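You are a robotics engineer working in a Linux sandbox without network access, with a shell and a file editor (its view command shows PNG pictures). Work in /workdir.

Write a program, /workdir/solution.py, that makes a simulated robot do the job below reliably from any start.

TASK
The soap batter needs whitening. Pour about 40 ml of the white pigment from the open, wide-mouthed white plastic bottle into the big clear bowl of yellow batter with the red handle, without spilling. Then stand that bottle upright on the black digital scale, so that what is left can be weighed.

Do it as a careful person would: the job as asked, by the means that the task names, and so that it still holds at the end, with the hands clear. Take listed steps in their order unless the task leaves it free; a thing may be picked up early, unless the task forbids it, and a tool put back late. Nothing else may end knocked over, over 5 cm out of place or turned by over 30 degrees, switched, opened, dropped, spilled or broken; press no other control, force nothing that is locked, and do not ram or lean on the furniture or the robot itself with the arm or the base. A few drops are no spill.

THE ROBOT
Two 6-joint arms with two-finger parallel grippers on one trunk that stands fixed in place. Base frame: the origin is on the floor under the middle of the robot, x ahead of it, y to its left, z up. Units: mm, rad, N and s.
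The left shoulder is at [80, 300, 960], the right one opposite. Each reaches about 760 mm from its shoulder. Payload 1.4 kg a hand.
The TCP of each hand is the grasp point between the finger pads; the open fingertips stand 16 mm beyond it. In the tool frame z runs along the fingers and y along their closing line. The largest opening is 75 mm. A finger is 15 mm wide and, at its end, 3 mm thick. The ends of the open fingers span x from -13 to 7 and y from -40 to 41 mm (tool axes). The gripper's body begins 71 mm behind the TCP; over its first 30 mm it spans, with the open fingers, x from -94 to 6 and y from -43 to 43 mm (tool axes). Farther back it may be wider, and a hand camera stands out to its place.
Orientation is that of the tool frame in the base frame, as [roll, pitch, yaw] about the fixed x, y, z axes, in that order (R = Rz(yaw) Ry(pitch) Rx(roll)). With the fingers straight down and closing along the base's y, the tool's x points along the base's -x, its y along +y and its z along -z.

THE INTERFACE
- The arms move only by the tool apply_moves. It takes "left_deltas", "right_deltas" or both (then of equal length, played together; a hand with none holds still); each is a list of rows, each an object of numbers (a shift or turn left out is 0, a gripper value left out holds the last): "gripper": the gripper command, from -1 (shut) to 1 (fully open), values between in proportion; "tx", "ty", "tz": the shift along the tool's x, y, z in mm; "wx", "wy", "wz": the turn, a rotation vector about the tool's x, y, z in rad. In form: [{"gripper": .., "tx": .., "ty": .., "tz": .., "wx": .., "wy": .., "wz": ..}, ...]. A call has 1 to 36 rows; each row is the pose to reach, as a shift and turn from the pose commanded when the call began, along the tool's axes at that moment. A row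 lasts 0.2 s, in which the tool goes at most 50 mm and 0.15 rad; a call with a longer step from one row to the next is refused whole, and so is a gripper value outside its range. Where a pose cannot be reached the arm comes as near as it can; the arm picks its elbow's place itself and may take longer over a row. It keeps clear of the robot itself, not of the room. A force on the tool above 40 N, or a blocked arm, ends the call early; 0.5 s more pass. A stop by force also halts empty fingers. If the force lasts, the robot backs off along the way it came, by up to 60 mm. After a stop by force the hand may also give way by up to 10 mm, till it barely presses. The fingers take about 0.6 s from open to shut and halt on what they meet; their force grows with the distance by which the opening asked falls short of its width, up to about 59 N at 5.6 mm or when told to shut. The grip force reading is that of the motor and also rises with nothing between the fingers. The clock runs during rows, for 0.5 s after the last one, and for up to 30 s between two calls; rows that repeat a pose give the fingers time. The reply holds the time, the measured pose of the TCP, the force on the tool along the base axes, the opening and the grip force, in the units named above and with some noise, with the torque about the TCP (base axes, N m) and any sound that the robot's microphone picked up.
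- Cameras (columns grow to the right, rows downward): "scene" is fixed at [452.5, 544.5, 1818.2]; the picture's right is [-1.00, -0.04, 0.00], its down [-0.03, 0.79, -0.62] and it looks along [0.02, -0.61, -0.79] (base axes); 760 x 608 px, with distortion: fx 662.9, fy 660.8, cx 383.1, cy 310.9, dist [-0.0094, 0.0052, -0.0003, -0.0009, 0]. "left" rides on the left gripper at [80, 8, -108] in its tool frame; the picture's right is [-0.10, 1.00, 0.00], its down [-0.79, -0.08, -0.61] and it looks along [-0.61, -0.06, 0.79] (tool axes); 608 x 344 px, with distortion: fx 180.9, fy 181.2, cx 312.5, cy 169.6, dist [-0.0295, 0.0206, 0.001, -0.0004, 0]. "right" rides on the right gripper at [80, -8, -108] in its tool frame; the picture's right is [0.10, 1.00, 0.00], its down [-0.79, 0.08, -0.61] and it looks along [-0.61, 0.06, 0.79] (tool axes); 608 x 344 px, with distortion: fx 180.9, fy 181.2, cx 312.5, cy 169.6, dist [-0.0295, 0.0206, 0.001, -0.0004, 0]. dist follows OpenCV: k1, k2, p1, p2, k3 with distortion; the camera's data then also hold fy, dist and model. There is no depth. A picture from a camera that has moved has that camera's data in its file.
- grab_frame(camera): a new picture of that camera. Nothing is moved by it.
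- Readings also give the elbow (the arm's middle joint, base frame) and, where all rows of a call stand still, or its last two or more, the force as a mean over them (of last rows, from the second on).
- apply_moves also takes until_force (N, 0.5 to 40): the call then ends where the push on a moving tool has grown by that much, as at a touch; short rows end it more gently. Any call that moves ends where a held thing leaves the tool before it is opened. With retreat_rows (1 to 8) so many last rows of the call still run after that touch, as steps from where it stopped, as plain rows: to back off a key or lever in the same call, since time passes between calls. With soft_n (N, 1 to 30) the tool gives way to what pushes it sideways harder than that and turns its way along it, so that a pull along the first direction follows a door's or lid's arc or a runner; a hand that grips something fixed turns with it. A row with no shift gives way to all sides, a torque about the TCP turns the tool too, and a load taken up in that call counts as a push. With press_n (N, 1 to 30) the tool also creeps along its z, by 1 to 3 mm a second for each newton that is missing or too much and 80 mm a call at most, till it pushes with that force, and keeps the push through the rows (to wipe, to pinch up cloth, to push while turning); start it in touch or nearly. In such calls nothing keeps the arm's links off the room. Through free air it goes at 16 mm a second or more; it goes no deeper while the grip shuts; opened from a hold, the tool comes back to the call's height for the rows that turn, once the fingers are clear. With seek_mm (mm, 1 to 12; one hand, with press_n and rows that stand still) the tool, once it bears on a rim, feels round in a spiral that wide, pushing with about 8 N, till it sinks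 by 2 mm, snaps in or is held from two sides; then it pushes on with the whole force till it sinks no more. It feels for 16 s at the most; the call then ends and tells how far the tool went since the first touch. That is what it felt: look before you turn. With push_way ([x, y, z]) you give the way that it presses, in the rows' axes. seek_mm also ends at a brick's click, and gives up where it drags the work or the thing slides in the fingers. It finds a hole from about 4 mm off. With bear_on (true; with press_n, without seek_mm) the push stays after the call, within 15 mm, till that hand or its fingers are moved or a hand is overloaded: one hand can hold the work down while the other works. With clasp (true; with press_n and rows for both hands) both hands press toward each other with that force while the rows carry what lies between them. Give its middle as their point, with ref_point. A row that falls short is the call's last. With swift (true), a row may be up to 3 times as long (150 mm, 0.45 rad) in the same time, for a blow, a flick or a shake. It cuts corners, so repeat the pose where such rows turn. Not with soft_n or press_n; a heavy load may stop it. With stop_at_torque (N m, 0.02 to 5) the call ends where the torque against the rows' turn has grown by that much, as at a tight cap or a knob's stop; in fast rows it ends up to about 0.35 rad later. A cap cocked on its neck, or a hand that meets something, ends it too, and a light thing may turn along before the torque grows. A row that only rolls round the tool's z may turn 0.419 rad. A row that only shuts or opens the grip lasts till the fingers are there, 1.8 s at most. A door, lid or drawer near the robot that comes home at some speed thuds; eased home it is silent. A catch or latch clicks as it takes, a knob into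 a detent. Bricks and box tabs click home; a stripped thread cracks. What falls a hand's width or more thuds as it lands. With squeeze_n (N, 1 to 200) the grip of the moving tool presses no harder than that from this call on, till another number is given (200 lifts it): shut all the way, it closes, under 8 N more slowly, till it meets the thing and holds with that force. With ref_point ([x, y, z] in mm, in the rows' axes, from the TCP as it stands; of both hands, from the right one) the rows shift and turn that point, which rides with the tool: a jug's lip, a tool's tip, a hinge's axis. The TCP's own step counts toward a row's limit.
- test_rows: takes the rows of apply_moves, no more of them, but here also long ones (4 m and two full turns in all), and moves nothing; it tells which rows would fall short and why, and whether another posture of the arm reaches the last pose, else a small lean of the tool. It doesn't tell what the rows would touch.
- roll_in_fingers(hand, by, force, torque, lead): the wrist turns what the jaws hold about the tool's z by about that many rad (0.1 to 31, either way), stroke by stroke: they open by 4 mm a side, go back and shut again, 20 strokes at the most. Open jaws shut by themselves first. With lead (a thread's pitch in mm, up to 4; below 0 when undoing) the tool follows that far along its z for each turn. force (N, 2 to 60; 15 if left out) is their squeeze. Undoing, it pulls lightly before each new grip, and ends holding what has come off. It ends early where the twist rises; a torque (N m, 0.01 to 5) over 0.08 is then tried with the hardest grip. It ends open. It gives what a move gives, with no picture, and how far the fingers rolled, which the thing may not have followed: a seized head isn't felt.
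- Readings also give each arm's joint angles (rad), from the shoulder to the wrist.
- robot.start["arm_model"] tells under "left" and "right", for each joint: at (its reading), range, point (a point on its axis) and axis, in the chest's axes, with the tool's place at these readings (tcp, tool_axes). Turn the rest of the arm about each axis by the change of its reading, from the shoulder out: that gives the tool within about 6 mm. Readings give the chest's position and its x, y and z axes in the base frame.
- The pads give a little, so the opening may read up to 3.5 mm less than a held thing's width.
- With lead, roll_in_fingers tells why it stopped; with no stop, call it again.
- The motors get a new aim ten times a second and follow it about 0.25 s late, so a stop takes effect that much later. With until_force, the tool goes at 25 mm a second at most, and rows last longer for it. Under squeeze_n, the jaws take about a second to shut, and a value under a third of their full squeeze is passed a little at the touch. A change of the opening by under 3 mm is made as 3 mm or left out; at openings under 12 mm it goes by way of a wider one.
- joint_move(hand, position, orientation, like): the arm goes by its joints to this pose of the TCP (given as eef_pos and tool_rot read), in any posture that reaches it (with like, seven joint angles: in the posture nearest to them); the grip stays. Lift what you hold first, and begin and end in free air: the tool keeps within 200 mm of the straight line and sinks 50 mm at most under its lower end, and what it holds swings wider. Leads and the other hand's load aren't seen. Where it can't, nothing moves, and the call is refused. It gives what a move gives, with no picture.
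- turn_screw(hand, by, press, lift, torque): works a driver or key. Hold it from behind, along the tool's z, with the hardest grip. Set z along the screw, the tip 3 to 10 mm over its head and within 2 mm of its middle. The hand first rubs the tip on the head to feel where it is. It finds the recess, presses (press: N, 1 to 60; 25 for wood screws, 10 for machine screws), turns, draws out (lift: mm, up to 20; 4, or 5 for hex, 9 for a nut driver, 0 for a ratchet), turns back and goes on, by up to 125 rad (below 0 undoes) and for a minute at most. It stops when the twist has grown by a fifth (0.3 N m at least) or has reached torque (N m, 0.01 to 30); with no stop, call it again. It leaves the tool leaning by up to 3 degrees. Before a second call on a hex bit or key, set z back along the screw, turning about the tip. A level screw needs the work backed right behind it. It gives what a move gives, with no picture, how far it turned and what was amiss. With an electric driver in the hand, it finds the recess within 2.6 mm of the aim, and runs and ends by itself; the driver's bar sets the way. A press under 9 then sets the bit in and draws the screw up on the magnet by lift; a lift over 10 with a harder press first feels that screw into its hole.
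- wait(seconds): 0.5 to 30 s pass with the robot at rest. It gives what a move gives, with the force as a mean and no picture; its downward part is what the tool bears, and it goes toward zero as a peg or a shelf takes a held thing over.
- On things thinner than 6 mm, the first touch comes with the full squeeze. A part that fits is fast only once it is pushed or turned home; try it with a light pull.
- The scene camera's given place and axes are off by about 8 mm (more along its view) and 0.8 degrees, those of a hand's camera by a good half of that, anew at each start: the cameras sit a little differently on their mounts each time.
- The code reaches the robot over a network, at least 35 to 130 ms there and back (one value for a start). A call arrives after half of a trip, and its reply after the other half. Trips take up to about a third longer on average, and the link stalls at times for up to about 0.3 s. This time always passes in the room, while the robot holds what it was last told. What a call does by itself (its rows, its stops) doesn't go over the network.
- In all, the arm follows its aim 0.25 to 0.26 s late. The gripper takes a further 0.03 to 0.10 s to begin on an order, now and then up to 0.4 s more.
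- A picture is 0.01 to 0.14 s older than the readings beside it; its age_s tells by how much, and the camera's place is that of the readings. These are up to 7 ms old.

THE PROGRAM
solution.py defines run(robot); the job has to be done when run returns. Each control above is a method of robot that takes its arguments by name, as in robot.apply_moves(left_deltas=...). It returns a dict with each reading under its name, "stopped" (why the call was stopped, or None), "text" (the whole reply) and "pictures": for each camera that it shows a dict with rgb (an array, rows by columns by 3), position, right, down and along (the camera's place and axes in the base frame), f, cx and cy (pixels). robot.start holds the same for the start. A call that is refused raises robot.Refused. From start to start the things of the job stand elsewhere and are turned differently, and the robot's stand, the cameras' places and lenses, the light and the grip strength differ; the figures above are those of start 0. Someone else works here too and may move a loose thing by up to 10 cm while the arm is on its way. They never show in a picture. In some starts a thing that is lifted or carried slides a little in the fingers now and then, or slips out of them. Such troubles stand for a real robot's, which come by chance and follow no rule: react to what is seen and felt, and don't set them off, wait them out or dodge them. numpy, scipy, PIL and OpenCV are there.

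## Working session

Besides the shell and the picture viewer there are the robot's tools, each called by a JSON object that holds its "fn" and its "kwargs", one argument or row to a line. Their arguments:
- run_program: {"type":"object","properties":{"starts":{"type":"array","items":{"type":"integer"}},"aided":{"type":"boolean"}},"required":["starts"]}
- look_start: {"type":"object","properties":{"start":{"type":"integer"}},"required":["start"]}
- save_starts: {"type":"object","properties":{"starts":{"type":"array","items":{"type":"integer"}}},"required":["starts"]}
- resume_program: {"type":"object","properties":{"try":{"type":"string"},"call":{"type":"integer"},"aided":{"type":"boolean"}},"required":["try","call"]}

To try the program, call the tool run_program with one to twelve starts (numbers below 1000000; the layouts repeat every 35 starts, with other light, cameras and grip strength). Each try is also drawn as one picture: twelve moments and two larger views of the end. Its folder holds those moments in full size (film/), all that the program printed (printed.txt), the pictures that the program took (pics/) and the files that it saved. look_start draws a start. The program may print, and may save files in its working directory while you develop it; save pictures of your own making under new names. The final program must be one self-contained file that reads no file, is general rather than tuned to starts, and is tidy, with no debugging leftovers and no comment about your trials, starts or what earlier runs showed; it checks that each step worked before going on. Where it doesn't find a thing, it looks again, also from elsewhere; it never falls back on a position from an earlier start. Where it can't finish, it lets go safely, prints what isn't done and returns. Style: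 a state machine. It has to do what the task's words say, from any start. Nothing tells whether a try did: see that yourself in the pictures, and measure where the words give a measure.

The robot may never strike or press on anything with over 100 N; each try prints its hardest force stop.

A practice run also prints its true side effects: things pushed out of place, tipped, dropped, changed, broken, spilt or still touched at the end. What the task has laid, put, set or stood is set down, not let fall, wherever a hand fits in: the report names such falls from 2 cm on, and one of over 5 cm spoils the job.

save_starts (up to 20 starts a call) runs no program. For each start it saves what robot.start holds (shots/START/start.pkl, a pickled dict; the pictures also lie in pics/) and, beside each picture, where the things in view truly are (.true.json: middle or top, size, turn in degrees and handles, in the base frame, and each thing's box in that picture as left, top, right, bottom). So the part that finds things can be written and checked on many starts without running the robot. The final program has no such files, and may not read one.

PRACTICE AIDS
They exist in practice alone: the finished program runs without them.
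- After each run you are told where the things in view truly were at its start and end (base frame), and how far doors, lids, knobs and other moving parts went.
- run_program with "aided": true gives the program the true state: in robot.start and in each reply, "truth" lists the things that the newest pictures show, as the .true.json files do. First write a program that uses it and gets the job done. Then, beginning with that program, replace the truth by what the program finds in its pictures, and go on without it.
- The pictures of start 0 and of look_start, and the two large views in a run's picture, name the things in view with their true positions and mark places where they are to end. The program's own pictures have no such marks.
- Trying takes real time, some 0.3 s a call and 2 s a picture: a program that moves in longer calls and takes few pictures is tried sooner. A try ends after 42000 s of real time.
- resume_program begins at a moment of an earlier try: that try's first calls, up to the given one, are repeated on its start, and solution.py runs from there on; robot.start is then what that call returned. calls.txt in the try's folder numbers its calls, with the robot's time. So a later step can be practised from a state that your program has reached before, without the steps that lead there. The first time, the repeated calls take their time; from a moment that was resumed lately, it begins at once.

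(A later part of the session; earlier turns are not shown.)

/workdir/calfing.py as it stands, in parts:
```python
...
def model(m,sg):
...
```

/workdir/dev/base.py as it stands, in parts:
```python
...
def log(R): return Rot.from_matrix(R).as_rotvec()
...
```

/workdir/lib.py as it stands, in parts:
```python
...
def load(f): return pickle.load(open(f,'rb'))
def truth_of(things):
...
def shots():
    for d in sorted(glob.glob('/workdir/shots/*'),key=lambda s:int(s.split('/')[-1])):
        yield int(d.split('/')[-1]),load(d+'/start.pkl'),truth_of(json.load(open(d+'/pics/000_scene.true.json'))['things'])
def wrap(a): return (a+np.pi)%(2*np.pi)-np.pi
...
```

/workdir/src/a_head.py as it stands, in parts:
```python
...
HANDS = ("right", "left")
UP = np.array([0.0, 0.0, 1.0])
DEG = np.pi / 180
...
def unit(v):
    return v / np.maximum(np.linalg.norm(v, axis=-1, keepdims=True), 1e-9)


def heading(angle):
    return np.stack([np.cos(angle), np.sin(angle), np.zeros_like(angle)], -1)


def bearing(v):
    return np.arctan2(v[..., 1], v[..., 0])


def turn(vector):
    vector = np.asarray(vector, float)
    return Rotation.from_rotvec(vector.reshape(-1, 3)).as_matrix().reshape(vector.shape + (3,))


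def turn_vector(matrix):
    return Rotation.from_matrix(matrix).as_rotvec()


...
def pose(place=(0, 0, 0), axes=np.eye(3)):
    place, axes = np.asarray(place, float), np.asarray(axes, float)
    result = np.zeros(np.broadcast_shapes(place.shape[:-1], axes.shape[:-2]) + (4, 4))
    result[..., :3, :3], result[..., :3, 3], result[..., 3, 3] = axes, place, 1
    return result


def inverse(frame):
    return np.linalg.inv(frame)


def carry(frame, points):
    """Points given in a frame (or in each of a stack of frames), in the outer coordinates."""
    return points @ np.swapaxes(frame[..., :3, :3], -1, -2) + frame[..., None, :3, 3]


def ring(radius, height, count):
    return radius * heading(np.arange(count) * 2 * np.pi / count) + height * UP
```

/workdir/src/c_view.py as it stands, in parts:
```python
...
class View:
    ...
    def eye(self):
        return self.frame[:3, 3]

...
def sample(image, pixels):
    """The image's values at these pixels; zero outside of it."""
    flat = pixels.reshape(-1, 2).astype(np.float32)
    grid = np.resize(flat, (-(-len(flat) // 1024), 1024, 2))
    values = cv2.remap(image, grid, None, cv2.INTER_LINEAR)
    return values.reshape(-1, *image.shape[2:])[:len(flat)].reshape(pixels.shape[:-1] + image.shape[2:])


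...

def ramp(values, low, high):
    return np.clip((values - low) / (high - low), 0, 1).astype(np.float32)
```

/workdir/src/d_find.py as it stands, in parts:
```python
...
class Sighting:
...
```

View /workdir/pics/m.png

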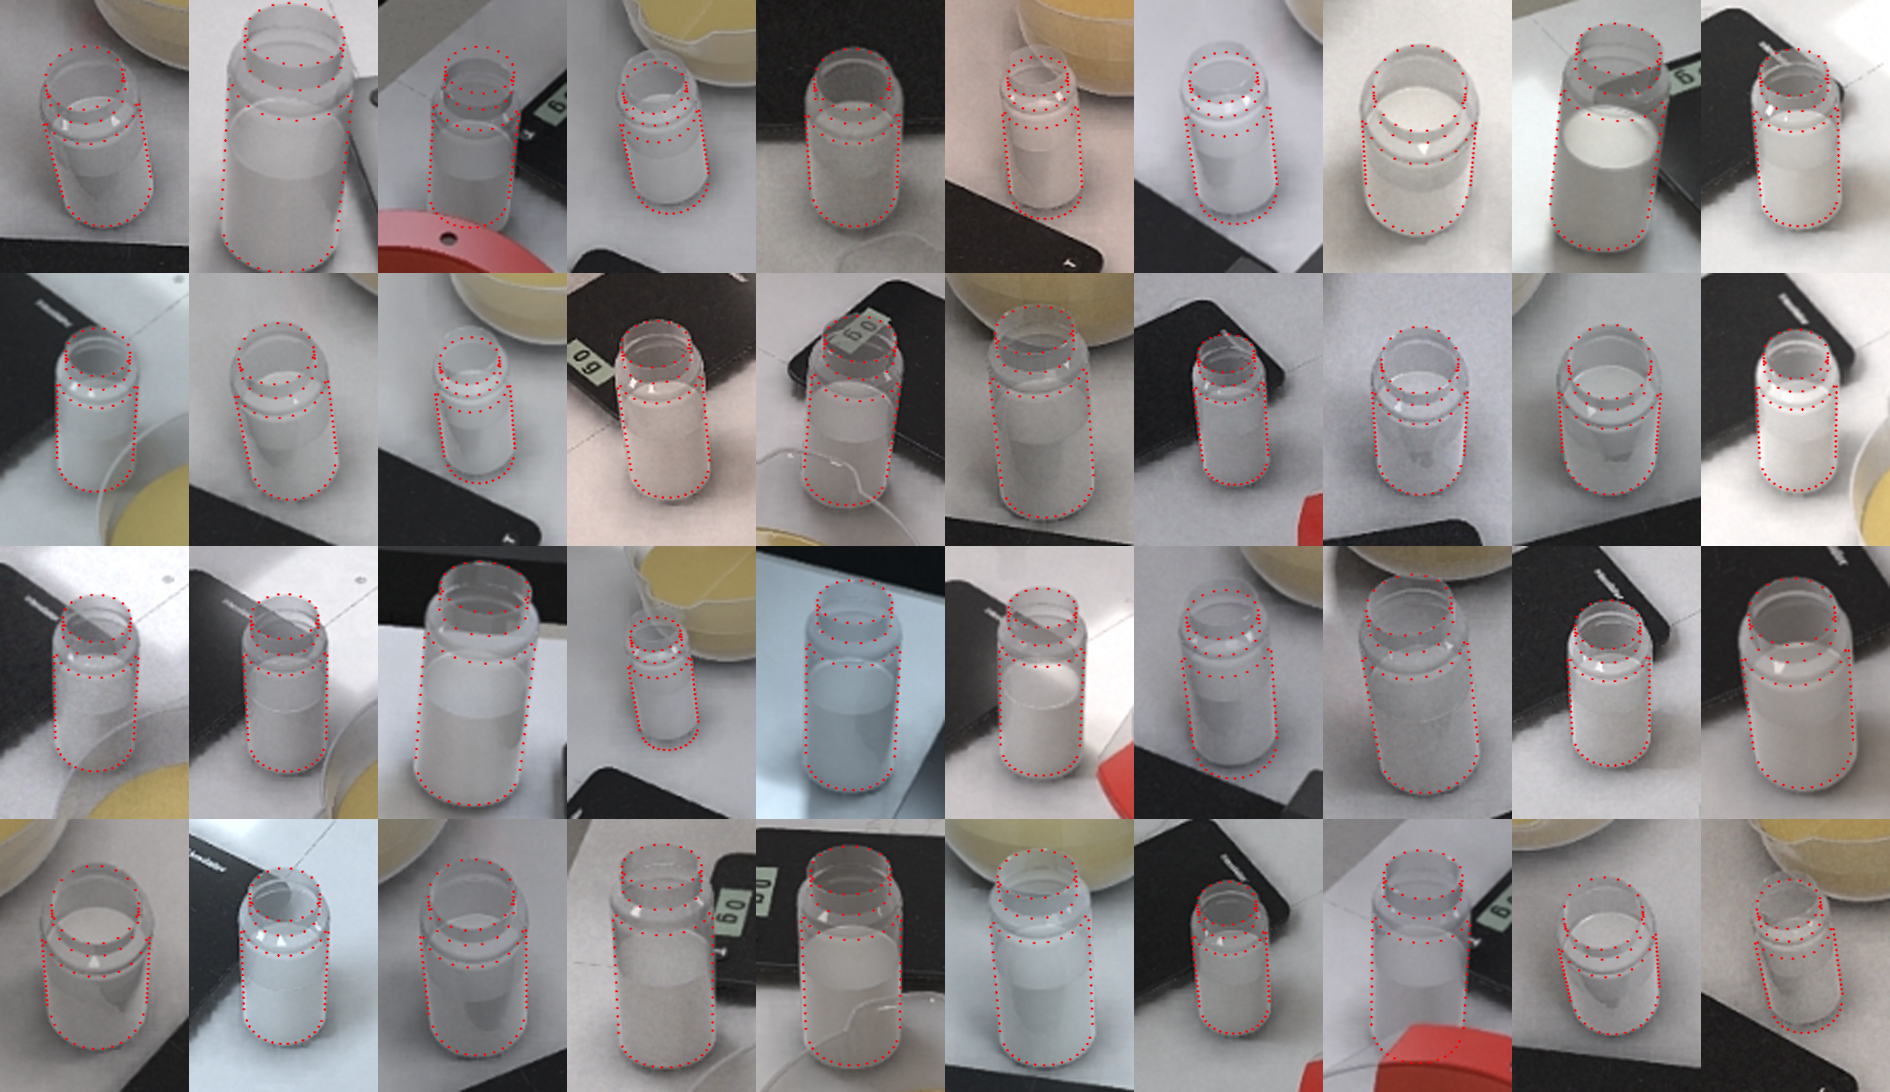

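```bash
cd /workdir; cat > src/b_arm.py <<'E'
# --------------------------------------------------------------------------- arm geometry

class Kinematics:
    """A yaw joint, three parallel pitch joints and a wrist whose last two axes meet."""

    def __init__(self, model, chest):
        self.moving = [i for i, (low, high) in enumerate(model["range"]) if high > low]
        at, points, axes, self.limits = (
            np.array(model[key], float)[self.moving] for key in ("at", "point", "axis", "range"))
        points += chest
        self.base = np.r_[points[0, :2], points[1, 2]]
        self.shoulder = np.linalg.norm(points[1] - self.base)
        wrist = points[5] + axes[5] * ((points[4] - points[5]) @ axes[5])
        links = np.diff([*points[1:4], wrist], axis=0)
        self.lengths = np.linalg.norm(links, axis=1)
        self.bends = wrap(np.arctan2(links @ heading(-at[0]), links[:, 2]) - np.cumsum(at[1:4]))
        self.tool = np.array(model["tool_axes"]) @ (np.array(model["tcp"]) + chest - wrist)

    def joints(self, q):
        """The places of the shoulder, the elbow, the forearm's end and the wrist."""
        angles = np.cumsum(q[..., 1:4], -1) + self.bends
        out = heading(-q[..., :1])
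        links = self.lengths[:, None] * (np.sin(angles)[..., None] * out + np.cos(angles)[..., None] * UP)
        return self.base + np.cumsum(np.concatenate([self.shoulder * out, links], -2), -2)

    def forward(self, q):
        x, y, z = np.eye(3)
        axes = (turn(-q[..., :1] * z) @ turn(q[..., 1:4].sum(-1, keepdims=True) * y)
                @ turn((np.pi / 2 - q[..., 4:5]) * x) @ turn(-q[..., 5:] * z))
        return pose(self.joints(q)[..., 3, :] + axes @ self.tool, axes)

    def solve(self, target):
        """The joint angles for a pose, and how far (mm) it had to be drawn in to be in reach."""
        axes = target[..., :3, :3]
        wrist = target[..., :3, 3] - axes @ self.tool - self.base
        yaw = bearing(wrist)
        m = turn(-yaw[..., None] * UP) @ axes
        slope = np.arctan2(m[..., 0, 2], m[..., 2, 2])
        slope = np.where(slope < -1, slope + 2 * np.pi, slope)
        upper, lower, last = self.lengths
        out = np.hypot(wrist[..., 0], wrist[..., 1]) - self.shoulder - last * np.sin(slope + self.bends[2])
        rise = wrist[..., 2] - last * np.cos(slope + self.bends[2])
        longest = np.sqrt(np.maximum(upper ** 2 + lower ** 2 + 2 * upper * lower * np.cos(0.3) - rise ** 2, 0))
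        short, out = np.maximum(out - longest, 0), np.minimum(out, longest)
        elbow = np.arccos(np.clip((out ** 2 + rise ** 2 - upper ** 2 - lower ** 2) / (2 * upper * lower), -1, 1))
        first = np.arctan2(out, rise) - np.arctan2(lower * np.sin(elbow), upper + lower * np.cos(elbow))
        q2, q23 = first - self.bends[0], first + elbow - self.bends[1]
        q = np.stack([-yaw, q2, q23 - q2, slope - q23, np.pi / 2 + np.arcsin(np.clip(m[..., 1, 2], -1, 1)),
                      -np.arctan2(m[..., 1, 0], m[..., 1, 1])], -1)
        allowed = np.clip(q, self.limits[:, 0] + 0.12, self.limits[:, 1] - 0.12)
        return allowed, short + 200 * np.abs(q - allowed).sum(-1)

    def strain(self, q):
        """A cost that grows toward full stretch and toward the joints' limits."""
        room = np.minimum(q - self.limits[:, 0], self.limits[:, 1] - q).min(-1)
        return ramp(-q[..., 2], -1.1, -0.5) ** 2 + ramp(-room, -0.45, -0.1) ** 2


def level_hand(yaw, pitch):
    """The tool's axes with the fingers pointing this way and dipped by pitch, camera below."""
    return turn(np.asarray(yaw)[..., None] * UP) @ turn([0, np.pi / 2 + pitch, 0])


def mirrored(rows):
    rows = np.array(rows, float)
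    return np.vstack([rows, rows * ([1, -1, 1, 1][:rows.shape[1]])])


# Balls (x, y, z, radius) that cover the hand in the tool frame, and the bottle in its own.
FINGER_BALLS = mirrored([[0, 39, 12, 5], [-1, 41, -10, 7], [-20, 41, -10, 6], [-2, 52, -45, 11], [-42, 45, -30, 9],
                         [-35, 52, -47, 11], [-60, 50, -44, 11], [-86, 52, -50, 11]])
HAND_BALLS = np.vstack([FINGER_BALLS, mirrored(
    [[-4, 34, -70, 12], [-84, 34, -70, 12], [-44, 30, -75, 15], [-44, 0, -105, 34], [-44, 0, -150, 36],
     [15, 8, -108, 7], [45, 8, -108, 7], [84, 8, -112, 15]])])
BOTTLE_BALLS = np.vstack([np.c_[ring(radius - 5, height, 8), np.full(8, 5.0)]
                          for radius, height in ((33, 5), (34, 45), (34, 85), (35, 123), (26, 146))])


def hand_balls(arm, q, held=None):
    """The middles and radii of balls that cover the forearm, the hand and the bottle in it."""
    balls = HAND_BALLS if held is None else np.vstack(
        [HAND_BALLS, np.c_[carry(held, BOTTLE_BALLS[:, :3]), BOTTLE_BALLS[:, 3]]])
    joints = arm.joints(q)
    forearm = np.stack([(joints[..., 1, :] + joints[..., 2, :]) / 2, joints[..., 2, :], joints[..., 3, :]], -2)
    return np.concatenate([carry(arm.forward(q), balls[:, :3]), forearm], -2), np.r_[balls[:, 3], 35, 42, 38]


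E
python3 - <<'E'
s=open('/workdir/src/a_head.py').read()
s=s.replace('''def heading(angle):''','''def wrap(angle):
    return (angle + np.pi) % (2 * np.pi) - np.pi


def ramp(values, low, high):
    return np.clip((values - low) / (high - low), 0, 1)


def heading(angle):''')
open('/workdir/src/a_head.py','w').write(s)
s=open('/workdir/src/c_view.py').read()
s=s[:s.index('def ramp(')]
s=s.replace("values = cv2.remap(image, grid","values = cv2.remap(image.astype(np.float32, copy=False), grid")
open('/workdir/src/c_view.py','w').write(s)
E
cat > t_kin.py <<'E'
exec(open('lib.py').read())
L=load('runs/007_start0/log.pkl')
for i,s,T in list(shots())[:3]:
    for h in HANDS:
        a=Kinematics(s['arm_model'][h],np.array(s['chest position'])); print(a.base,a.shoulder,a.lengths,a.bends*100,a.tool)
        E=[]
        for l in L:
            r=l['last']; P=pose(r[h+'_eef_pos'],Rotation.from_euler('xyz',r[h+'_tool_rot']).as_matrix()); q=np.array(r[h+'_joint angles'])[a.moving]
            F=a.forward(q); q2,e=a.solve(P)
            E.append(np.r_[F[:3,3]-P[:3,3],turn_vector(F[:3,:3]@P[:3,:3].T)/DEG,(q2-q)*1000,e,np.abs(a.forward(q2)-P).max()])
        print(np.abs(E).max(0))
E
python3 t_kin.py
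```

```text
[  60.  -299.9  959.9] 20.000249998437518 [264.02 252.25  74.01] [ -0.01 -24.02  -0.03] [ 44.01   0.06 166.27]
[   0.37  121.5     0.53    0.77    0.12  103.07  824.05    1.64    2.12   34.11 1465.87 2432.12    7.11    7.21]
[ 60.  300.1 959.9] 20.000249998437518 [263.98 252.26  74.03] [  0.   -24.02   0.06] [ 43.96  -0.08 166.33]
[0.48 0.78 1.18 0.18 0.15 0.17 1.47 2.83 4.39 4.48 3.69 1.74 0.   0.  ]
[  60.1 -299.9  960.1] 20.041955992367615 [263.98 252.26  74.  ] [ -1.75 -63.28   0.15] [ 44.    -0.07 166.27]
[  52.45   98.54   97.25    0.77    0.12  103.07  824.09   17.83  378.85  395.39 1465.89 2432.18    0.      0.  ]
[ 60.1 300.1 960.1] 20.00024999843751 [263.95 252.27  73.95] [ -0.   -24.03   0.09] [ 43.94  -0.01 166.31]
[0.49 0.72 1.22 0.18 0.15 0.17 1.63 2.72 4.38 3.34 3.87 1.7  0.   0.  ]
[  60.  -299.9  959.9] 19.961212388028944 [263.99 252.24  74.08] [ -1.78 -63.29  -0.01] [ 43.98   0.01 166.23]
[  52.54   98.58   97.06    0.77    0.12  103.07  824.01   18.83  376.79  394.56 1465.86 2432.07    0.      0.  ]
[ 60.  300.1 959.9] 20.000249998437518 [264.04 252.19  73.97] [  0.03 -24.01   0.01] [ 44.     0.04 166.38]
[0.53 0.75 1.13 0.18 0.15 0.17 1.65 2.79 4.1  4.27 3.94 1.69 0.   0.  ]
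```

```bash
cd /workdir; python3 - <<'E'
import pickle,numpy as np
for i in (0,1):
  s=pickle.load(open(f'shots/{i}/start.pkl','rb'))
  for h in ('right',):
    for k,v in s['arm_model'][h].items(): print(h,k,v)
print(s.keys())
E
```

```text
right at [0.00559, 0.1384, 0.0, 2.06472, 0.93323, 1.56539, -0.00297]
right range [[-2.58309, 3.01942], [-1.53589, 2.05949], [0.0, 0.0], [0.03491, 3.05433], [-1.53589, 1.53589], [0.03491, 3.10669], [-2.05949, 2.05949]]
right point [[60.0, -300.0, -40.9], [80.0, -299.9, 0.0], [80.0, -299.9, 0.0], [116.4, -299.7, 261.5], [349.5, -298.4, 165.1], [389.4, -298.2, 91.3], [350.1, -298.2, 55.8]]
right axis [[0.0, 0.0, 1.0], [-0.0056, 1.0, 0.0], [0.0, 0.0, 0.0], [-0.0056, 1.0, 0.0], [-0.0056, 1.0, 0.0], [-1.0, -0.0056, -0.0054], [0.0053, 0.0055, -1.0]]
right slides [False, False, False, False, False, False, False]
right tcp [306.8, -297.8, -75.4]
right tool_axes [[-1.0, -0.0085, -0.0054], [-0.0085, 1.0, 0.0054], [0.0053, 0.0055, -1.0]]
right at [-0.63198, 0.02531, 0.0, 1.58493, 1.52891, 1.58074, -0.6271]
right range [[-2.58309, 3.01942], [-1.53589, 2.05949], [0.0, 0.0], [0.03491, 3.05433], [-1.53589, 1.53589], [0.03491, 3.10669], [-2.05949, 2.05949]]
right point [[60.0, -300.0, -40.9], [76.2, -311.8, 0.0], [76.2, -311.8, 0.0], [81.6, -315.7, 263.9], [281.0, -461.8, 314.2], [313.0, -485.2, 240.3], [281.0, -462.2, 204.9]]
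right axis [[0.0, 0.0, 1.0], [0.5907, 0.8069, 0.0], [0.0, 0.0, 0.0], [0.5907, 0.8069, 0.0], [0.5907, 0.8069, 0.0], [-0.8069, 0.5907, -0.0025], [-0.0039, -0.0095, -0.9999]]
right slides [False, False, False, False, False, False, False]
right tcp [236.5, -463.3, 74.1]
right tool_axes [[-1.0, 0.0048, 0.0038], [0.0048, 0.9999, -0.0095], [-0.0039, -0.0095, -0.9999]]
dict_keys(['stopped', 'text', 'time_s', 'left_eef_pos', 'left_tool_rot', 'left_wrist_force', 'left_moment', 'left_opening', 'left_finger_force', 'left_joint angles', 'left_elbow', 'right_eef_pos', 'right_tool_rot', 'right_wrist_force', 'right_moment', 'right_opening', 'right_finger_force', 'right_joint angles', 'right_elbow', 'chest position', 'chest axes', 'pictures', 'arm_model'])
```

```bash
cd /workdir; python3 - <<'E'
s=open('/workdir/src/b_arm.py').read()
a=s.index('class Kinematics'); b=s.index('    def strain')
s=s[:a]+'''class Kinematics:
    """A yaw joint, three parallel pitch joints and a wrist whose last two axes meet."""

    def __init__(self, model, chest):
        moving = [i for i, (low, high) in enumerate(model["range"]) if high > low]
        at, points, axes, self.limits = (
            np.array(model[key], float)[moving] for key in ("at", "point", "axis", "range"))
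        self.limits[[0, 4, 5]] -= self.limits[[0, 4, 5]].mean(1, keepdims=True)
        points += chest
        self.base = np.r_[points[0, :2], points[1, 2]]
        self.shoulder = np.linalg.norm(points[1] - self.base)
        wrist = points[5] + axes[5] * ((points[4] - points[5]) @ axes[5])
        links = np.diff([*points[1:4], wrist], axis=0)
        self.lengths = np.linalg.norm(links, axis=1)
        self.bends = wrap(np.arctan2(links @ np.cross(axes[1], UP), links[:, 2]) - np.cumsum(at[1:4]))
        self.tool = np.array(model["tool_axes"]) @ (np.array(model["tcp"]) + chest - wrist)

    def joints(self, q):
        """The places of the shoulder, the elbow, the forearm's end and the wrist."""
        angles = np.cumsum(q[..., 1:4], -1) + self.bends
        out = heading(q[..., :1])
        links = self.lengths[:, None] * (np.sin(angles)[..., None] * out + np.cos(angles)[..., None] * UP)
        return self.base + np.cumsum(np.concatenate([self.shoulder * out, links], -2), -2)

    def forward(self, q):
        x, y, z = np.eye(3)
        axes = (turn(q[..., :1] * z) @ turn(q[..., 1:4].sum(-1, keepdims=True) * y)
                @ turn(q[..., 4:5] * x) @ turn(q[..., 5:] * z))
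        return pose(self.joints(q)[..., 3, :] + axes @ self.tool, axes)

    def solve(self, target, margin=0.12):
        """The joint angles that come nearest to a pose, and by about how much (mm) they miss it."""
        axes = target[..., :3, :3]
        wrist = target[..., :3, 3] - axes @ self.tool - self.base
        yaw = bearing(wrist)
        m = turn(-yaw[..., None] * UP) @ axes
        slope = wrap(np.arctan2(m[..., 0, 2], m[..., 2, 2]) - 2) + 2
        upper, lower, last = self.lengths
        out = np.hypot(wrist[..., 0], wrist[..., 1]) - self.shoulder - last * np.sin(slope + self.bends[2])
        rise = wrist[..., 2] - last * np.cos(slope + self.bends[2])
        stretched = upper ** 2 + lower ** 2 + 2 * upper * lower * np.cos(2 * margin)
        short = np.maximum(out - np.sqrt(np.maximum(stretched - rise ** 2, 0)), 0)
        out = out - short
        elbow = np.arccos(np.clip((out ** 2 + rise ** 2 - upper ** 2 - lower ** 2) / (2 * upper * lower), -1, 1))
        first = np.arctan2(out, rise) - np.arctan2(lower * np.sin(elbow), upper + lower * np.cos(elbow))
        q2, q23 = first - self.bends[0], first + elbow - self.bends[1]
        q = np.stack([yaw, q2, q23 - q2, slope - q23, -np.arcsin(np.clip(m[..., 1, 2], -1, 1)),
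                      np.arctan2(m[..., 1, 0], m[..., 1, 1])], -1)
        allowed = np.clip(q, self.limits[:, 0] + margin, self.limits[:, 1] - margin)
        return allowed, short + 200 * np.abs(q - allowed).sum(-1)

'''+s[b:]
open('/workdir/src/b_arm.py','w').write(s)
E
cat > t_kin.py <<'E'
exec(open('lib.py').read())
L=load('runs/007_start0/log.pkl')
for i,s,T in list(shots())[:3]:
    for h in HANDS:
        a=Kinematics(s['arm_model'][h],np.array(s['chest position'])); print(a.base,a.shoulder,a.lengths,a.bends*100,a.tool)
        E=[]
        for l in L:
            r=l['last']; P=pose(r[h+'_eef_pos'],Rotation.from_euler('xyz',r[h+'_tool_rot']).as_matrix()); q=np.array(r[h+'_joint angles'])[[0,1,3,4,5,6]]
            q2,e=a.solve(P,0)
            E.append(np.r_[(q2-q)[1:4]*1000,e,np.abs(a.forward(q2)-P).max()])
        print(np.abs(E).max(0))
E
python3 t_kin.py
cat > t_reach.py <<'E'
exec(open('lib.py').read())
s=load('shots/0/start.pkl'); a=Kinematics(s['arm_model']['right'],np.array(s['chest position']))
r=np.arange(300,800,5.)
for z in (985,1005,1100,1140):
    print(z,[r[a.solve(pose(a.base*[1,1,0]+r[:,None]*[1,0,0]+z*UP,level_hand(0.,p*DEG)))[1]<.1][[0,-1]].tolist() for p in (10,15,20,25,30,45)])
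E
python3 t_reach.py
```

```text
[  60.  -299.9  959.9] 20.000249998437518 [264.02 252.25  74.01] [ -0.01 -24.02  -0.03] [ 44.01   0.06 166.27]
[1.65 2.16 2.4  0.   0.  ]
[ 60.  300.1 959.9] 20.000249998437518 [263.98 252.26  74.03] [  0.   -24.02   0.06] [ 43.96  -0.08 166.33]
[2.83 4.39 4.47 0.   0.  ]
[  60.1 -299.9  960.1] 20.041955992367615 [263.98 252.26  74.  ] [ -0.01 -24.02   0.04] [ 44.    -0.07 166.27]
[2.77 4.14 2.9  0.   0.  ]
[ 60.1 300.1 960.1] 20.00024999843751 [263.95 252.27  73.95] [ -0.   -24.03   0.09] [ 43.94  -0.01 166.31]
[2.72 4.38 3.34 0.   0.  ]
[  60.  -299.9  959.9] 19.961212388028944 [263.99 252.24  74.08] [  0.01 -24.03  -0.02] [ 43.98   0.01 166.23]
[1.75 2.13 2.5  0.   0.  ]
[ 60.  300.1 959.9] 20.000249998437518 [264.04 252.19  73.97] [  0.03 -24.01   0.01] [ 44.     0.04 166.38]
[2.79 4.11 4.27 0.   0.  ]
985 [[300.0, 745.0], [300.0, 735.0], [300.0, 720.0], [300.0, 700.0], [300.0, 680.0], [300.0, 615.0]]
1005 [[300.0, 740.0], [300.0, 730.0], [300.0, 710.0], [300.0, 695.0], [300.0, 675.0], [300.0, 605.0]]
1100 [[300.0, 705.0], [300.0, 690.0], [300.0, 670.0], [300.0, 645.0], [300.0, 620.0], [300.0, 540.0]]
1140 [[300.0, 685.0], [300.0, 665.0], [300.0, 640.0], [300.0, 615.0], [300.0, 590.0], [300.0, 500.0]]
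```

```bash
cd /workdir; cat > src/f_plan.py <<'E'
# --------------------------------------------------------------------------- planning

GRIPS = ((15 * DEG, 90.0), (20 * DEG, 86.0), (25 * DEG, 86.0), (30 * DEG, 88.0))
GRIP_DEPTH = 2.0
STANDOFF = 110.0
CRUISE = BOWL_TOP + 35
GAUGE_TILT = 45 * DEG
STEEPEST = 86 * DEG
HANDOVER_COST = 4.0


def bottle_in_tool(pitch, height):
    """The bottle's pose in the tool frame; its origin is its foot, its x the way the hand points."""
    return inverse(pose([GRIP_DEPTH, 0, height], level_hand(0.0, pitch)))


def beside(sighting, points):
    """The points' x and y in a thing's own axes."""
    return np.moveaxis((points - sighting.place)[..., :2] @ turn(sighting.yaw * UP)[:2, :2], -1, 0)


def outside(*gaps):
    """The distance to a box or a drum from the gaps along its axes; below zero inside."""
    return np.linalg.norm(np.maximum(gaps, 0), axis=0) + np.minimum(np.max(gaps, axis=0), 0)


@dataclass
class Layout:
    """Where the things stand; the bottle is None while it is in a hand."""
    bowl: Sighting = None
    scale: Sighting = None
    bottle: Sighting = None

    def to_bowl(self, points):
        x, y = beside(self.bowl, points)
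        side = np.abs(np.arctan2(y, x)) / DEG
        rim = np.interp(side, [10, 20, 120, 146], [134, BOWL_RADIUS, BOWL_RADIUS, 154])
        wall = np.interp(points[..., 2] - TABLE, [0, 35, 75, 100], [0.5, 0.85, 0.94, 1])
        return outside(np.hypot(x, y) - rim * wall, points[..., 2] - BOWL_TOP)

    def to_scale(self, points):
        x, y = beside(self.scale, points)
        return outside(abs(x) - SCALE_HALF[0], abs(y) - SCALE_HALF[1], points[..., 2] - SCALE_TOP - 3)

    def room(self, arm, q, held=None):
        """The least gap between the arm (with what it holds) and the things, in each posture."""
        middles, radii = hand_balls(arm, q, held)
        gaps = np.minimum(self.to_bowl(middles) - 8, np.minimum(self.to_scale(middles), middles[..., 2] - TABLE))
        if held is not None:
            load = slice(len(HAND_BALLS), len(HAND_BALLS) + len(BOTTLE_BALLS))
            gaps[..., load] = self.to_bowl(middles[..., load, :])
        return (gaps - radii).min(-1)

    def pan(self):
        return self.scale.place + PAN_AHEAD * heading(self.scale.yaw)


def crowding(room):
    return np.where(room < 8, np.inf, 3 * ramp(-room, -32, -8) ** 2)


def backed_off(tool, distance):
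    return tool @ pose(-np.asarray(distance, float)[..., None] * UP)


def stand_costs(arm, layout, places, held):
    """For each place, the best yaw at which to take or set down the bottle there, and its cost."""
    swing = np.arange(-70, 71, 5) * DEG
    yaws = bearing(places - arm.base)[:, None] + swing
    tools = pose(places[:, None], turn(yaws[..., None] * UP)) @ inverse(held)
    q, miss = arm.solve(backed_off(tools[:, :, None], [-6, 30, 60, STANDOFF]))
    lifted = tools[:, :, None] + pose(np.array([40, 80, 120, 160])[:, None] * UP) - np.eye(4)
    room = np.minimum(layout.room(arm, q).min(-1), layout.room(arm, arm.solve(lifted)[0], held).min(-1))
    costs = np.where(miss.max(-1) > 0.1, np.inf, crowding(room) + arm.strain(q).max(-1) + 0.4 * swing ** 2)
    best = costs.argmin(1)
    return yaws[np.arange(len(places)), best], costs.min(1)


@dataclass
class Stand:
    place: np.ndarray
    yaw: float
    cost: float


def plan_on_scale(arm, layout, held):
    """As near the middle of the pan as the arm reaches with ease."""
    shifts = np.array([0.0, 10, 20, 30])
    toward = unit((arm.base - layout.pan()) * [1, 1, 0])
    places = layout.pan() + shifts[:, None] * toward
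    yaws, costs = stand_costs(arm, layout, places, held)
    costs = costs + (shifts / 22) ** 2
    return Stand(places[costs.argmin()], yaws[costs.argmin()], costs.min())


def plan_handover(giver, taker, layout, held, origin):
    """A free spot between the things on the table, where the other hand can take the bottle."""
    corners = layout.scale.place + np.array(
        [[x, y, 0] for x in (-1, 1) for y in (-1, 1)]) * [*SCALE_HALF, 0] @ turn(layout.scale.yaw * UP).T
    known = np.vstack([corners, layout.bowl.place + ring(70, 0, 8), origin + ring(BODY_RADIUS, 0, 8)])
    hull = cv2.convexHull(known[:, :2].astype(np.float32))
    places = np.c_[PLAN[::5, ::5].reshape(-1, 2), np.full(PLAN[::5, ::5, 0].size, TABLE)]
    places = places[[cv2.pointPolygonTest(hull, place[:2].tolist(), True) > 0 for place in places]]
    places = places[(layout.to_scale(places) > BODY_RADIUS + 22) & (layout.to_bowl(places + 120 * UP) > 60)]
    if not len(places):
        return Stand(origin, 0.0, np.inf)
    yaws, costs = stand_costs(giver, layout, places, held)
    costs += np.min([stand_costs(taker, layout, places, bottle_in_tool(*grip))[1] for grip in GRIPS[1:3]], 0)
    return Stand(places[costs.argmin()], yaws[costs.argmin()], costs.min())


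@dataclass
class Pour:
    """Where the lip stays, the way the bottle leans, and which side of it goes down."""
    lip: np.ndarray
    way: float
    side: float
    cost: float = 0.0

    def bottle(self, tilt, held):
        """The bottle's pose at this tilt, as low as it may be with all parts clear of the rim."""
        way, side, tilt = np.broadcast_arrays(self.way, self.side, tilt)
        axes = turn(tilt[..., None] * heading(way + np.pi / 2)) @ turn((way - side)[..., None] * UP)
        lip = NECK_RADIUS * heading(side) + BOTTLE_HEIGHT * UP
        frame = pose(self.lip - (axes @ lip[..., None])[..., 0], axes)
        balls = np.vstack([BOTTLE_BALLS, np.c_[carry(inverse(held), HAND_BALLS[:, :3]), HAND_BALLS[:, 3]]])
        frame[..., 2, 3] += BOWL_TOP + 22 - (carry(frame, balls[:, :3])[..., 2] - balls[:, 3]).min(-1)
        return frame


def plan_pour(arm, layout, held):
    """The pour that is in easy reach, lands mid-bowl and keeps the stream off the fingers."""
    offsets = np.vstack([np.zeros((1, 3)), ring(25, 0, 8), ring(48, 0, 12)])
    sides = np.array([-75, -65, -55, -45, 45, 55, 65, 75]) * DEG
    swings = np.arange(-45, 46, 15) * DEG
    index, side, swing = (a.ravel() for a in np.meshgrid(np.arange(len(offsets)), sides, swings))
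    way = bearing(layout.bowl.place - arm.base) + swing + side
    lips = layout.bowl.place + offsets[index] - 12 * heading(way)
    tilts = np.array([GAUGE_TILT, 65 * DEG, STEEPEST])
    bottles = Pour(lips[:, None], way[:, None], side[:, None]).bottle(tilts, held)
    tools = bottles @ inverse(held)
    q, miss = arm.solve(tools)
    spout = carry(bottles[:, 1:], (NECK_RADIUS * heading(side) + BOTTLE_HEIGHT * UP)[:, None, None])
    stream = spout - np.arange(0, 80, 8)[:, None] * UP
    fingers = carry(tools[:, 1:], FINGER_BALLS[:, :3])
    wet = (np.linalg.norm(stream[..., None, :] - fingers[..., None, :, :], axis=-1) - FINGER_BALLS[:, 3]).min((1, 2, 3))
    costs = (arm.strain(q).max(-1) + (np.linalg.norm(offsets[index], axis=1) / 48) ** 2 + 0.4 * swing ** 2
             + 2 * ramp(-wet, -22, -8) ** 2 + 0.3 * (abs(side) - 65 * DEG) ** 2)
    costs[(miss.max(-1) > 0.1) | (wet < 8)] = np.inf
    best = costs.argmin()
    return Pour(lips[best], way[best], side[best], costs[best])


def plan_pick(arms, layout, poured):
    """The hand, grip and yaw with which the rest of the job goes best, or None."""
    options = []
    for (name, arm), grip in itertools.product(arms.items(), GRIPS):
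        held = bottle_in_tool(*grip)
        yaws, costs = stand_costs(arm, layout, layout.bottle.place[None], held)
        if np.isfinite(costs[0]):
            rest = min(plan_on_scale(arm, layout, held).cost, HANDOVER_COST)
            if not poured:
                rest = min(rest + plan_pour(arm, layout, held).cost, HANDOVER_COST + 2)
            options.append((costs[0] + rest + 3 * (grip[0] - 22 * DEG) ** 2, name, held, yaws[0]))
    return min(options, key=lambda option: option[0])[1:] if options else None


E
cat > t_plan.py <<'E'
exec(open('lib.py').read())
def sim(arms,L):
    out=[];poured=False;origin=L.bottle.place.copy()
    for k in range(4):
        p=plan_pick(arms,L,poured)
        if p is None: return out+['NOPICK']
        n,held,yaw=p; a=arms[n]; o=arms['left' if n=='right' else 'right']
        pitch=np.arcsin(-inverse(held)[2,2])/DEG
        out.append(f"{n[0].upper()}{pitch:.0f} sw{(yaw-bearing(L.bottle.place-a.base))/DEG:.0f} c{stand_costs(a,L,L.bottle.place[None],held)[1][0]:.1f}")
        if not poured:
            P=plan_pour(a,L,held)
            if P.cost<HANDOVER_COST: poured=True; out.append(f"pour(s{P.side/DEG:.0f} sw{(P.way-P.side-bearing(L.bowl.place-a.base))/DEG:.0f} off{np.linalg.norm(P.lip+12*heading(P.way)-L.bowl.place):.0f} c{P.cost:.1f})")
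        if poured:
            S=plan_on_scale(a,L,held)
            if S.cost<HANDOVER_COST: return out+[f"scale(off{np.linalg.norm(S.place-L.pan()):.0f} c{S.cost:.1f})"]
        H=plan_handover(a,o,L,held,origin)
        if not np.isfinite(H.cost): return out+['NOHANDOVER']
        out.append(f"relay({H.place[:2]} c{H.cost:.1f})"); L.bottle=Sighting(H.place,0,1)
    return out+['LOOP']
if __name__=='__main__':
  for i,s,T in shots():
    if i>=20: break
    arms={h:Kinematics(s['arm_model'][h],np.array(s['chest position'])) for h in HANDS}
    L=Layout(Sighting(*T['bowl'],1),Sighting(*T['scale'],1),Sighting(T['bottle'][0],0,1)); t0=time.time()
    print(i,*sim(arms,L),'%.1fs'%(time.time()-t0))
E
python3 t_plan.py
```

```text
0 L15 sw15 c1.9 pour(s75 sw0 off25 c0.6) scale(off0 c0.8) 0.3s
1 R25 sw-40 c0.2 pour(s55 sw-0 off0 c0.0) scale(off0 c0.1) 0.3s
2 R20 sw0 c0.1 pour(s-65 sw0 off0 c0.0) scale(off10 c0.5) 0.3s
3 NOPICK 0.0s
4 R20 sw0 c0.1 pour(s-65 sw-0 off0 c0.0) scale(off0 c0.1) 0.3s
5 R20 sw-15 c0.1 pour(s-65 sw-0 off25 c0.3) scale(off10 c0.8) 0.3s
6 L15 sw10 c0.6 pour(s75 sw0 off48 c1.4) scale(off0 c1.0) 0.2s
7 R15 sw-15 c2.0 pour(s-65 sw-0 off0 c0.0) scale(off20 c2.0) 0.1s
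8 R20 sw0 c0.1 pour(s-65 sw0 off0 c0.0) scale(off0 c0.1) 0.3s
9 R15 sw0 c0.6 pour(s-75 sw-0 off25 c0.6) scale(off20 c2.0) 0.3s
10 R25 sw-55 c2.1 pour(s55 sw-0 off0 c0.0) scale(off0 c0.1) 0.3s
11 R25 sw0 c0.0 pour(s-55 sw0 off0 c0.0) scale(off0 c0.0) 0.3s
12 R20 sw-15 c0.1 pour(s-65 sw-0 off0 c0.2) scale(off10 c0.8) 0.3s
13 R20 sw0 c0.1 pour(s-65 sw0 off0 c0.0) scale(off0 c0.1) 0.3s
14 R20 sw-5 c0.1 pour(s-65 sw-0 off25 c0.6) scale(off0 c0.3) 0.3s
15 R20 sw0 c0.1 pour(s65 sw0 off0 c0.3) scale(off10 c0.8) 0.3s
16 R15 sw0 c0.6 pour(s-65 sw0 off0 c0.0) scale(off20 c1.6) 0.3s
17 R20 sw0 c0.1 pour(s-65 sw0 off0 c0.0) scale(off10 c0.5) 0.3s
18 R15 sw0 c0.6 pour(s75 sw-0 off0 c0.2) scale(off20 c1.6) 0.3s
19 R20 sw-35 c0.3 pour(s-65 sw-0 off0 c0.0) scale(off0 c0.1) 0.3s
```

```bash
cd /workdir; cat > t_plan2.py <<'E'
__name__='x'; exec(open('t_plan.py').read())
s=load('shots/3/start.pkl'); T=truth_of(json.load(open('shots/3/pics/000_scene.true.json'))['things'])
arms={h:Kinematics(s['arm_model'][h],np.array(s['chest position'])) for h in HANDS}
L=Layout(Sighting(*T['bowl'],1),Sighting(*T['scale'],1),Sighting(T['bottle'][0],0,1))
for h in HANDS:
  arm=arms[h]
  for g in GRIPS:
    held=bottle_in_tool(*g); swing=np.arange(-50,31,10)*DEG; yaws=bearing(L.bottle.place-arm.base)+swing
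    tools=pose(L.bottle.place,turn(yaws[:,None]*UP))@inverse(held)
    q,miss=arm.solve(backed_off(tools[:,None],[-6,30,60,STANDOFF]))
    lifted=tools[:,None]+pose(np.array([40,80,120,160])[:,None]*UP)-np.eye(4)
    print(h,g[0]/DEG,'miss',miss.max(1).round(),'room',L.room(arm,q).min(1).round(),'lift',L.room(arm,arm.solve(lifted)[0],held).min(1).round())
rng=np.random.default_rng(0); from collections import Counter; C=Counter()
for k in range(300):
    S=np.array([rng.choice([550,600]),rng.choice([80,130,180,230,280]),918.])
    B=S+[rng.uniform(-60,115),rng.uniform(-425,-330),112]
    b=S+([0,-140,-18] if rng.random()<.5 else [rng.uniform(-110,110),rng.uniform(-190,-135),-18])
    L=Layout(Sighting(B,rng.uniform(0,6.28),1),Sighting(S,0,1),Sighting(b,0,1))
    if L.to_bowl(b+[0,0,125])<34+15: continue
    r=sim(arms,L); C[' '.join(x[:1] if x[0] in 'LR' and x[1]!='O' else x.split('(')[0] for x in r)]+=1
    if 'scale' not in r[-1]: print(S[:2],B[:2],round(L.bowl.yaw/DEG),b[:2],r)
print(C)
E
python3 t_plan2.py
```

```text
right 14.999999999999998 miss [3. 0. 0. 0. 0. 0. 0. 0. 0.] room [  2.  -1.  -2.  -4.  -7. -13. -23. -31. -38.] lift [ 9. -2. -4. -3. -4. -5. -5. -5. -6.]
right 20.0 miss [18.  0.  0.  0.  0.  0.  0.  0.  0.] room [ 10.   1.  -3.  -5. -10. -16. -23. -30. -35.] lift [12. -2. -3. -3. -5. -6. -6. -6. -6.]
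right 25.0 miss [34.  7.  0.  0.  0.  0.  0.  0.  0.] room [ 14.   1.  -4.  -8. -10. -14. -24. -29. -29.] lift [14.  7. -3. -3. -5. -6. -5. -2. -4.]
right 29.999999999999996 miss [51. 25.  6.  0.  0.  0.  0.  0.  6.] room [ 16.  10.  -4.  -8.  -9. -14. -25. -29. -28.] lift [19. 10.  1. -4. -4. -5. -4. -3. -0.]
left 14.999999999999998 miss [89. 64. 45. 31. 22. 19. 22. 31. 45.] room [ 0.  0.  0.  0.  0.  6. 20. 21. 21.] lift [42. 42. 42. 42. 42. 33. 30. 35. 47.]
left 20.0 miss [103.  77.  58.  44.  36.  33.  36.  44.  58.] room [ 7.  7.  7.  7.  7.  8. 16. 27. 28.] lift [49. 49. 49. 49. 49. 49. 48. 52. 61.]
left 25.0 miss [119.  94.  74.  61.  53.  50.  53.  61.  74.] room [19. 19. 19. 19. 19. 19. 20. 27. 36.] lift [61. 61. 61. 61. 61. 61. 61. 63. 67.]
left 29.999999999999996 miss [137. 112.  93.  80.  72.  69.  72.  80.  93.] room [32. 32. 32. 32. 32. 32. 32. 34. 40.] lift [75. 75. 75. 75. 75. 75. 75. 76. 80.]
[600. 130.] [ 548.06 -203.4 ] 295 [653.27 -30.78] ['NOPICK']
[600. 180.] [ 561.48 -184.02] 296 [600.  40.] ['L30 sw-35 c0.3', 'NOHANDOVER']
[600. 180.] [ 598.79 -165.17] 301 [600.  40.] ['L25 sw-50 c1.4', 'NOHANDOVER']
[600. 180.] [ 564.74 -172.56] 306 [651.6   26.34] ['L30 sw-20 c0.6', 'NOHANDOVER']
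Counter({'R pour scale': 177, 'L pour scale': 59, 'R pour relay L scale': 24, 'L relay R pour scale': 6, 'L relay R pour relay L scale': 5, 'L relay L pour scale': 3, 'L NOHANDOVER': 3, 'NOPICK': 1})
```

```bash
cd /workdir; python3 - <<'E'
s=open('/workdir/src/f_plan.py').read()
s=s.replace('''        rim = np.interp(side, [10, 20, 120, 146], [134, BOWL_RADIUS, BOWL_RADIUS, 154])
        wall = np.interp(points[..., 2] - TABLE, [0, 35, 75, 100], [0.5, 0.85, 0.94, 1])
        return outside(np.hypot(x, y) - rim * wall, points[..., 2] - BOWL_TOP)''','''        height = points[..., 2] - TABLE
        wall = np.interp(height, [0, 35, 75, 130], [60, 100, 110, BOWL_RADIUS])
        spout_or_handle = np.interp(side, [10, 20, 122, 148], [16, 0, 0, 36]) * ramp(height, 80, 112)
        return outside(np.hypot(x, y) - wall - spout_or_handle, points[..., 2] - BOWL_TOP)''')
s=s.replace('''        gaps = np.minimum(self.to_bowl(middles) - 8, np.minimum(self.to_scale(middles), middles[..., 2] - TABLE))
        if held is not None:
            load = slice(len(HAND_BALLS), len(HAND_BALLS) + len(BOTTLE_BALLS))
            gaps[..., load] = self.to_bowl(middles[..., load, :])
        return (gaps - radii).min(-1)''','''        below = np.minimum(self.to_scale(middles), middles[..., 2] - TABLE) - 4
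        if held is not None:
            below[..., len(HAND_BALLS):len(HAND_BALLS) + len(BOTTLE_BALLS)] = np.inf
        return (np.minimum(self.to_bowl(middles), below) - radii).min(-1)''')
s=s.replace("return np.where(room < 8, np.inf, 3 * ramp(-room, -32, -8) ** 2)","return np.where(room < 0, np.inf, 6 * ramp(-room, -32, 0) ** 2)")
s=s.replace("GRIPS = ((15 * DEG, 90.0), (20 * DEG, 86.0), (25 * DEG, 86.0), (30 * DEG, 88.0))","GRIPS = ((20 * DEG, 86.0), (25 * DEG, 86.0), (30 * DEG, 88.0), (15 * DEG, 90.0), (15 * DEG, 99.0), (20 * DEG, 96.0))")
s=s.replace("for grip in GRIPS[1:3]]","for grip in GRIPS[:2]]")
s=s.replace("costs[0] + rest + 3 * (grip[0] - 22 * DEG) ** 2,","costs[0] + rest + 3 * (grip[0] - 22 * DEG) ** 2 + (grip[1] - 86) / 40,")
open('/workdir/src/f_plan.py','w').write(s)
E
python3 t_plan.py; python3 t_plan2.py | tail -n +13
```

```text
0 L15 sw20 c0.9 pour(s75 sw0 off25 c0.7) scale(off0 c0.4) 0.5s
1 R25 sw-25 c0.1 pour(s55 sw-0 off0 c0.0) scale(off0 c0.1) 0.5s
2 R20 sw0 c0.0 pour(s65 sw0 off0 c0.0) scale(off10 c0.5) 0.5s
3 R15 sw-45 c3.6 pour(s-75 sw0 off25 c0.6) scale(off0 c0.4) 0.3s
4 R25 sw0 c0.0 pour(s65 sw-0 off0 c0.2) scale(off0 c0.0) 0.5s
5 R20 sw-10 c0.0 pour(s65 sw15 off25 c0.4) scale(off10 c0.7) 0.5s
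6 L15 sw15 c0.2 pour(s75 sw0 off48 c1.6) scale(off0 c0.4) 0.4s
7 R15 sw-10 c2.4 pour(s-65 sw-0 off0 c0.0) scale(off20 c2.0) 0.3s
8 R25 sw0 c0.0 pour(s-65 sw0 off0 c0.2) scale(off0 c0.0) 0.5s
9 R15 sw0 c0.2 pour(s-75 sw-0 off25 c0.8) scale(off20 c2.0) 0.5s
10 R20 sw-45 c1.3 pour(s-55 sw-0 off0 c0.0) scale(off0 c0.0) 0.4s
11 R25 sw0 c0.0 pour(s-55 sw0 off0 c0.0) scale(off0 c0.0) 0.5s
12 R20 sw-10 c0.0 pour(s-65 sw-0 off25 c0.3) scale(off10 c0.7) 0.4s
13 R20 sw0 c0.0 pour(s-65 sw0 off0 c0.0) scale(off0 c0.0) 0.4s
14 R20 sw0 c0.0 pour(s65 sw15 off25 c0.7) scale(off0 c0.1) 0.4s
15 R20 sw0 c0.0 pour(s-65 sw0 off25 c0.4) scale(off10 c0.7) 0.4s
16 R15 sw0 c0.2 pour(s-65 sw0 off0 c0.0) scale(off20 c1.6) 0.4s
17 R20 sw0 c0.0 pour(s-65 sw0 off0 c0.1) scale(off10 c0.5) 0.4s
18 R15 sw0 c0.2 pour(s75 sw-0 off0 c0.2) scale(off20 c1.6) 0.4s
19 R20 sw-25 c0.1 pour(s-65 sw-0 off0 c0.1) scale(off0 c0.0) 0.4s
[600. 130.] [ 548.06 -203.4 ] 295 [653.27 -30.78] ['L20 sw-15 c2.2', 'NOHANDOVER']
[600. 180.] [ 598.79 -165.17] 301 [600.  40.] ['L30 sw-40 c1.1', 'NOHANDOVER']
Counter({'R pour scale': 189, 'L pour scale': 57, 'R pour relay L scale': 26, 'L relay R pour relay L scale': 7, 'L NOHANDOVER': 2})
```

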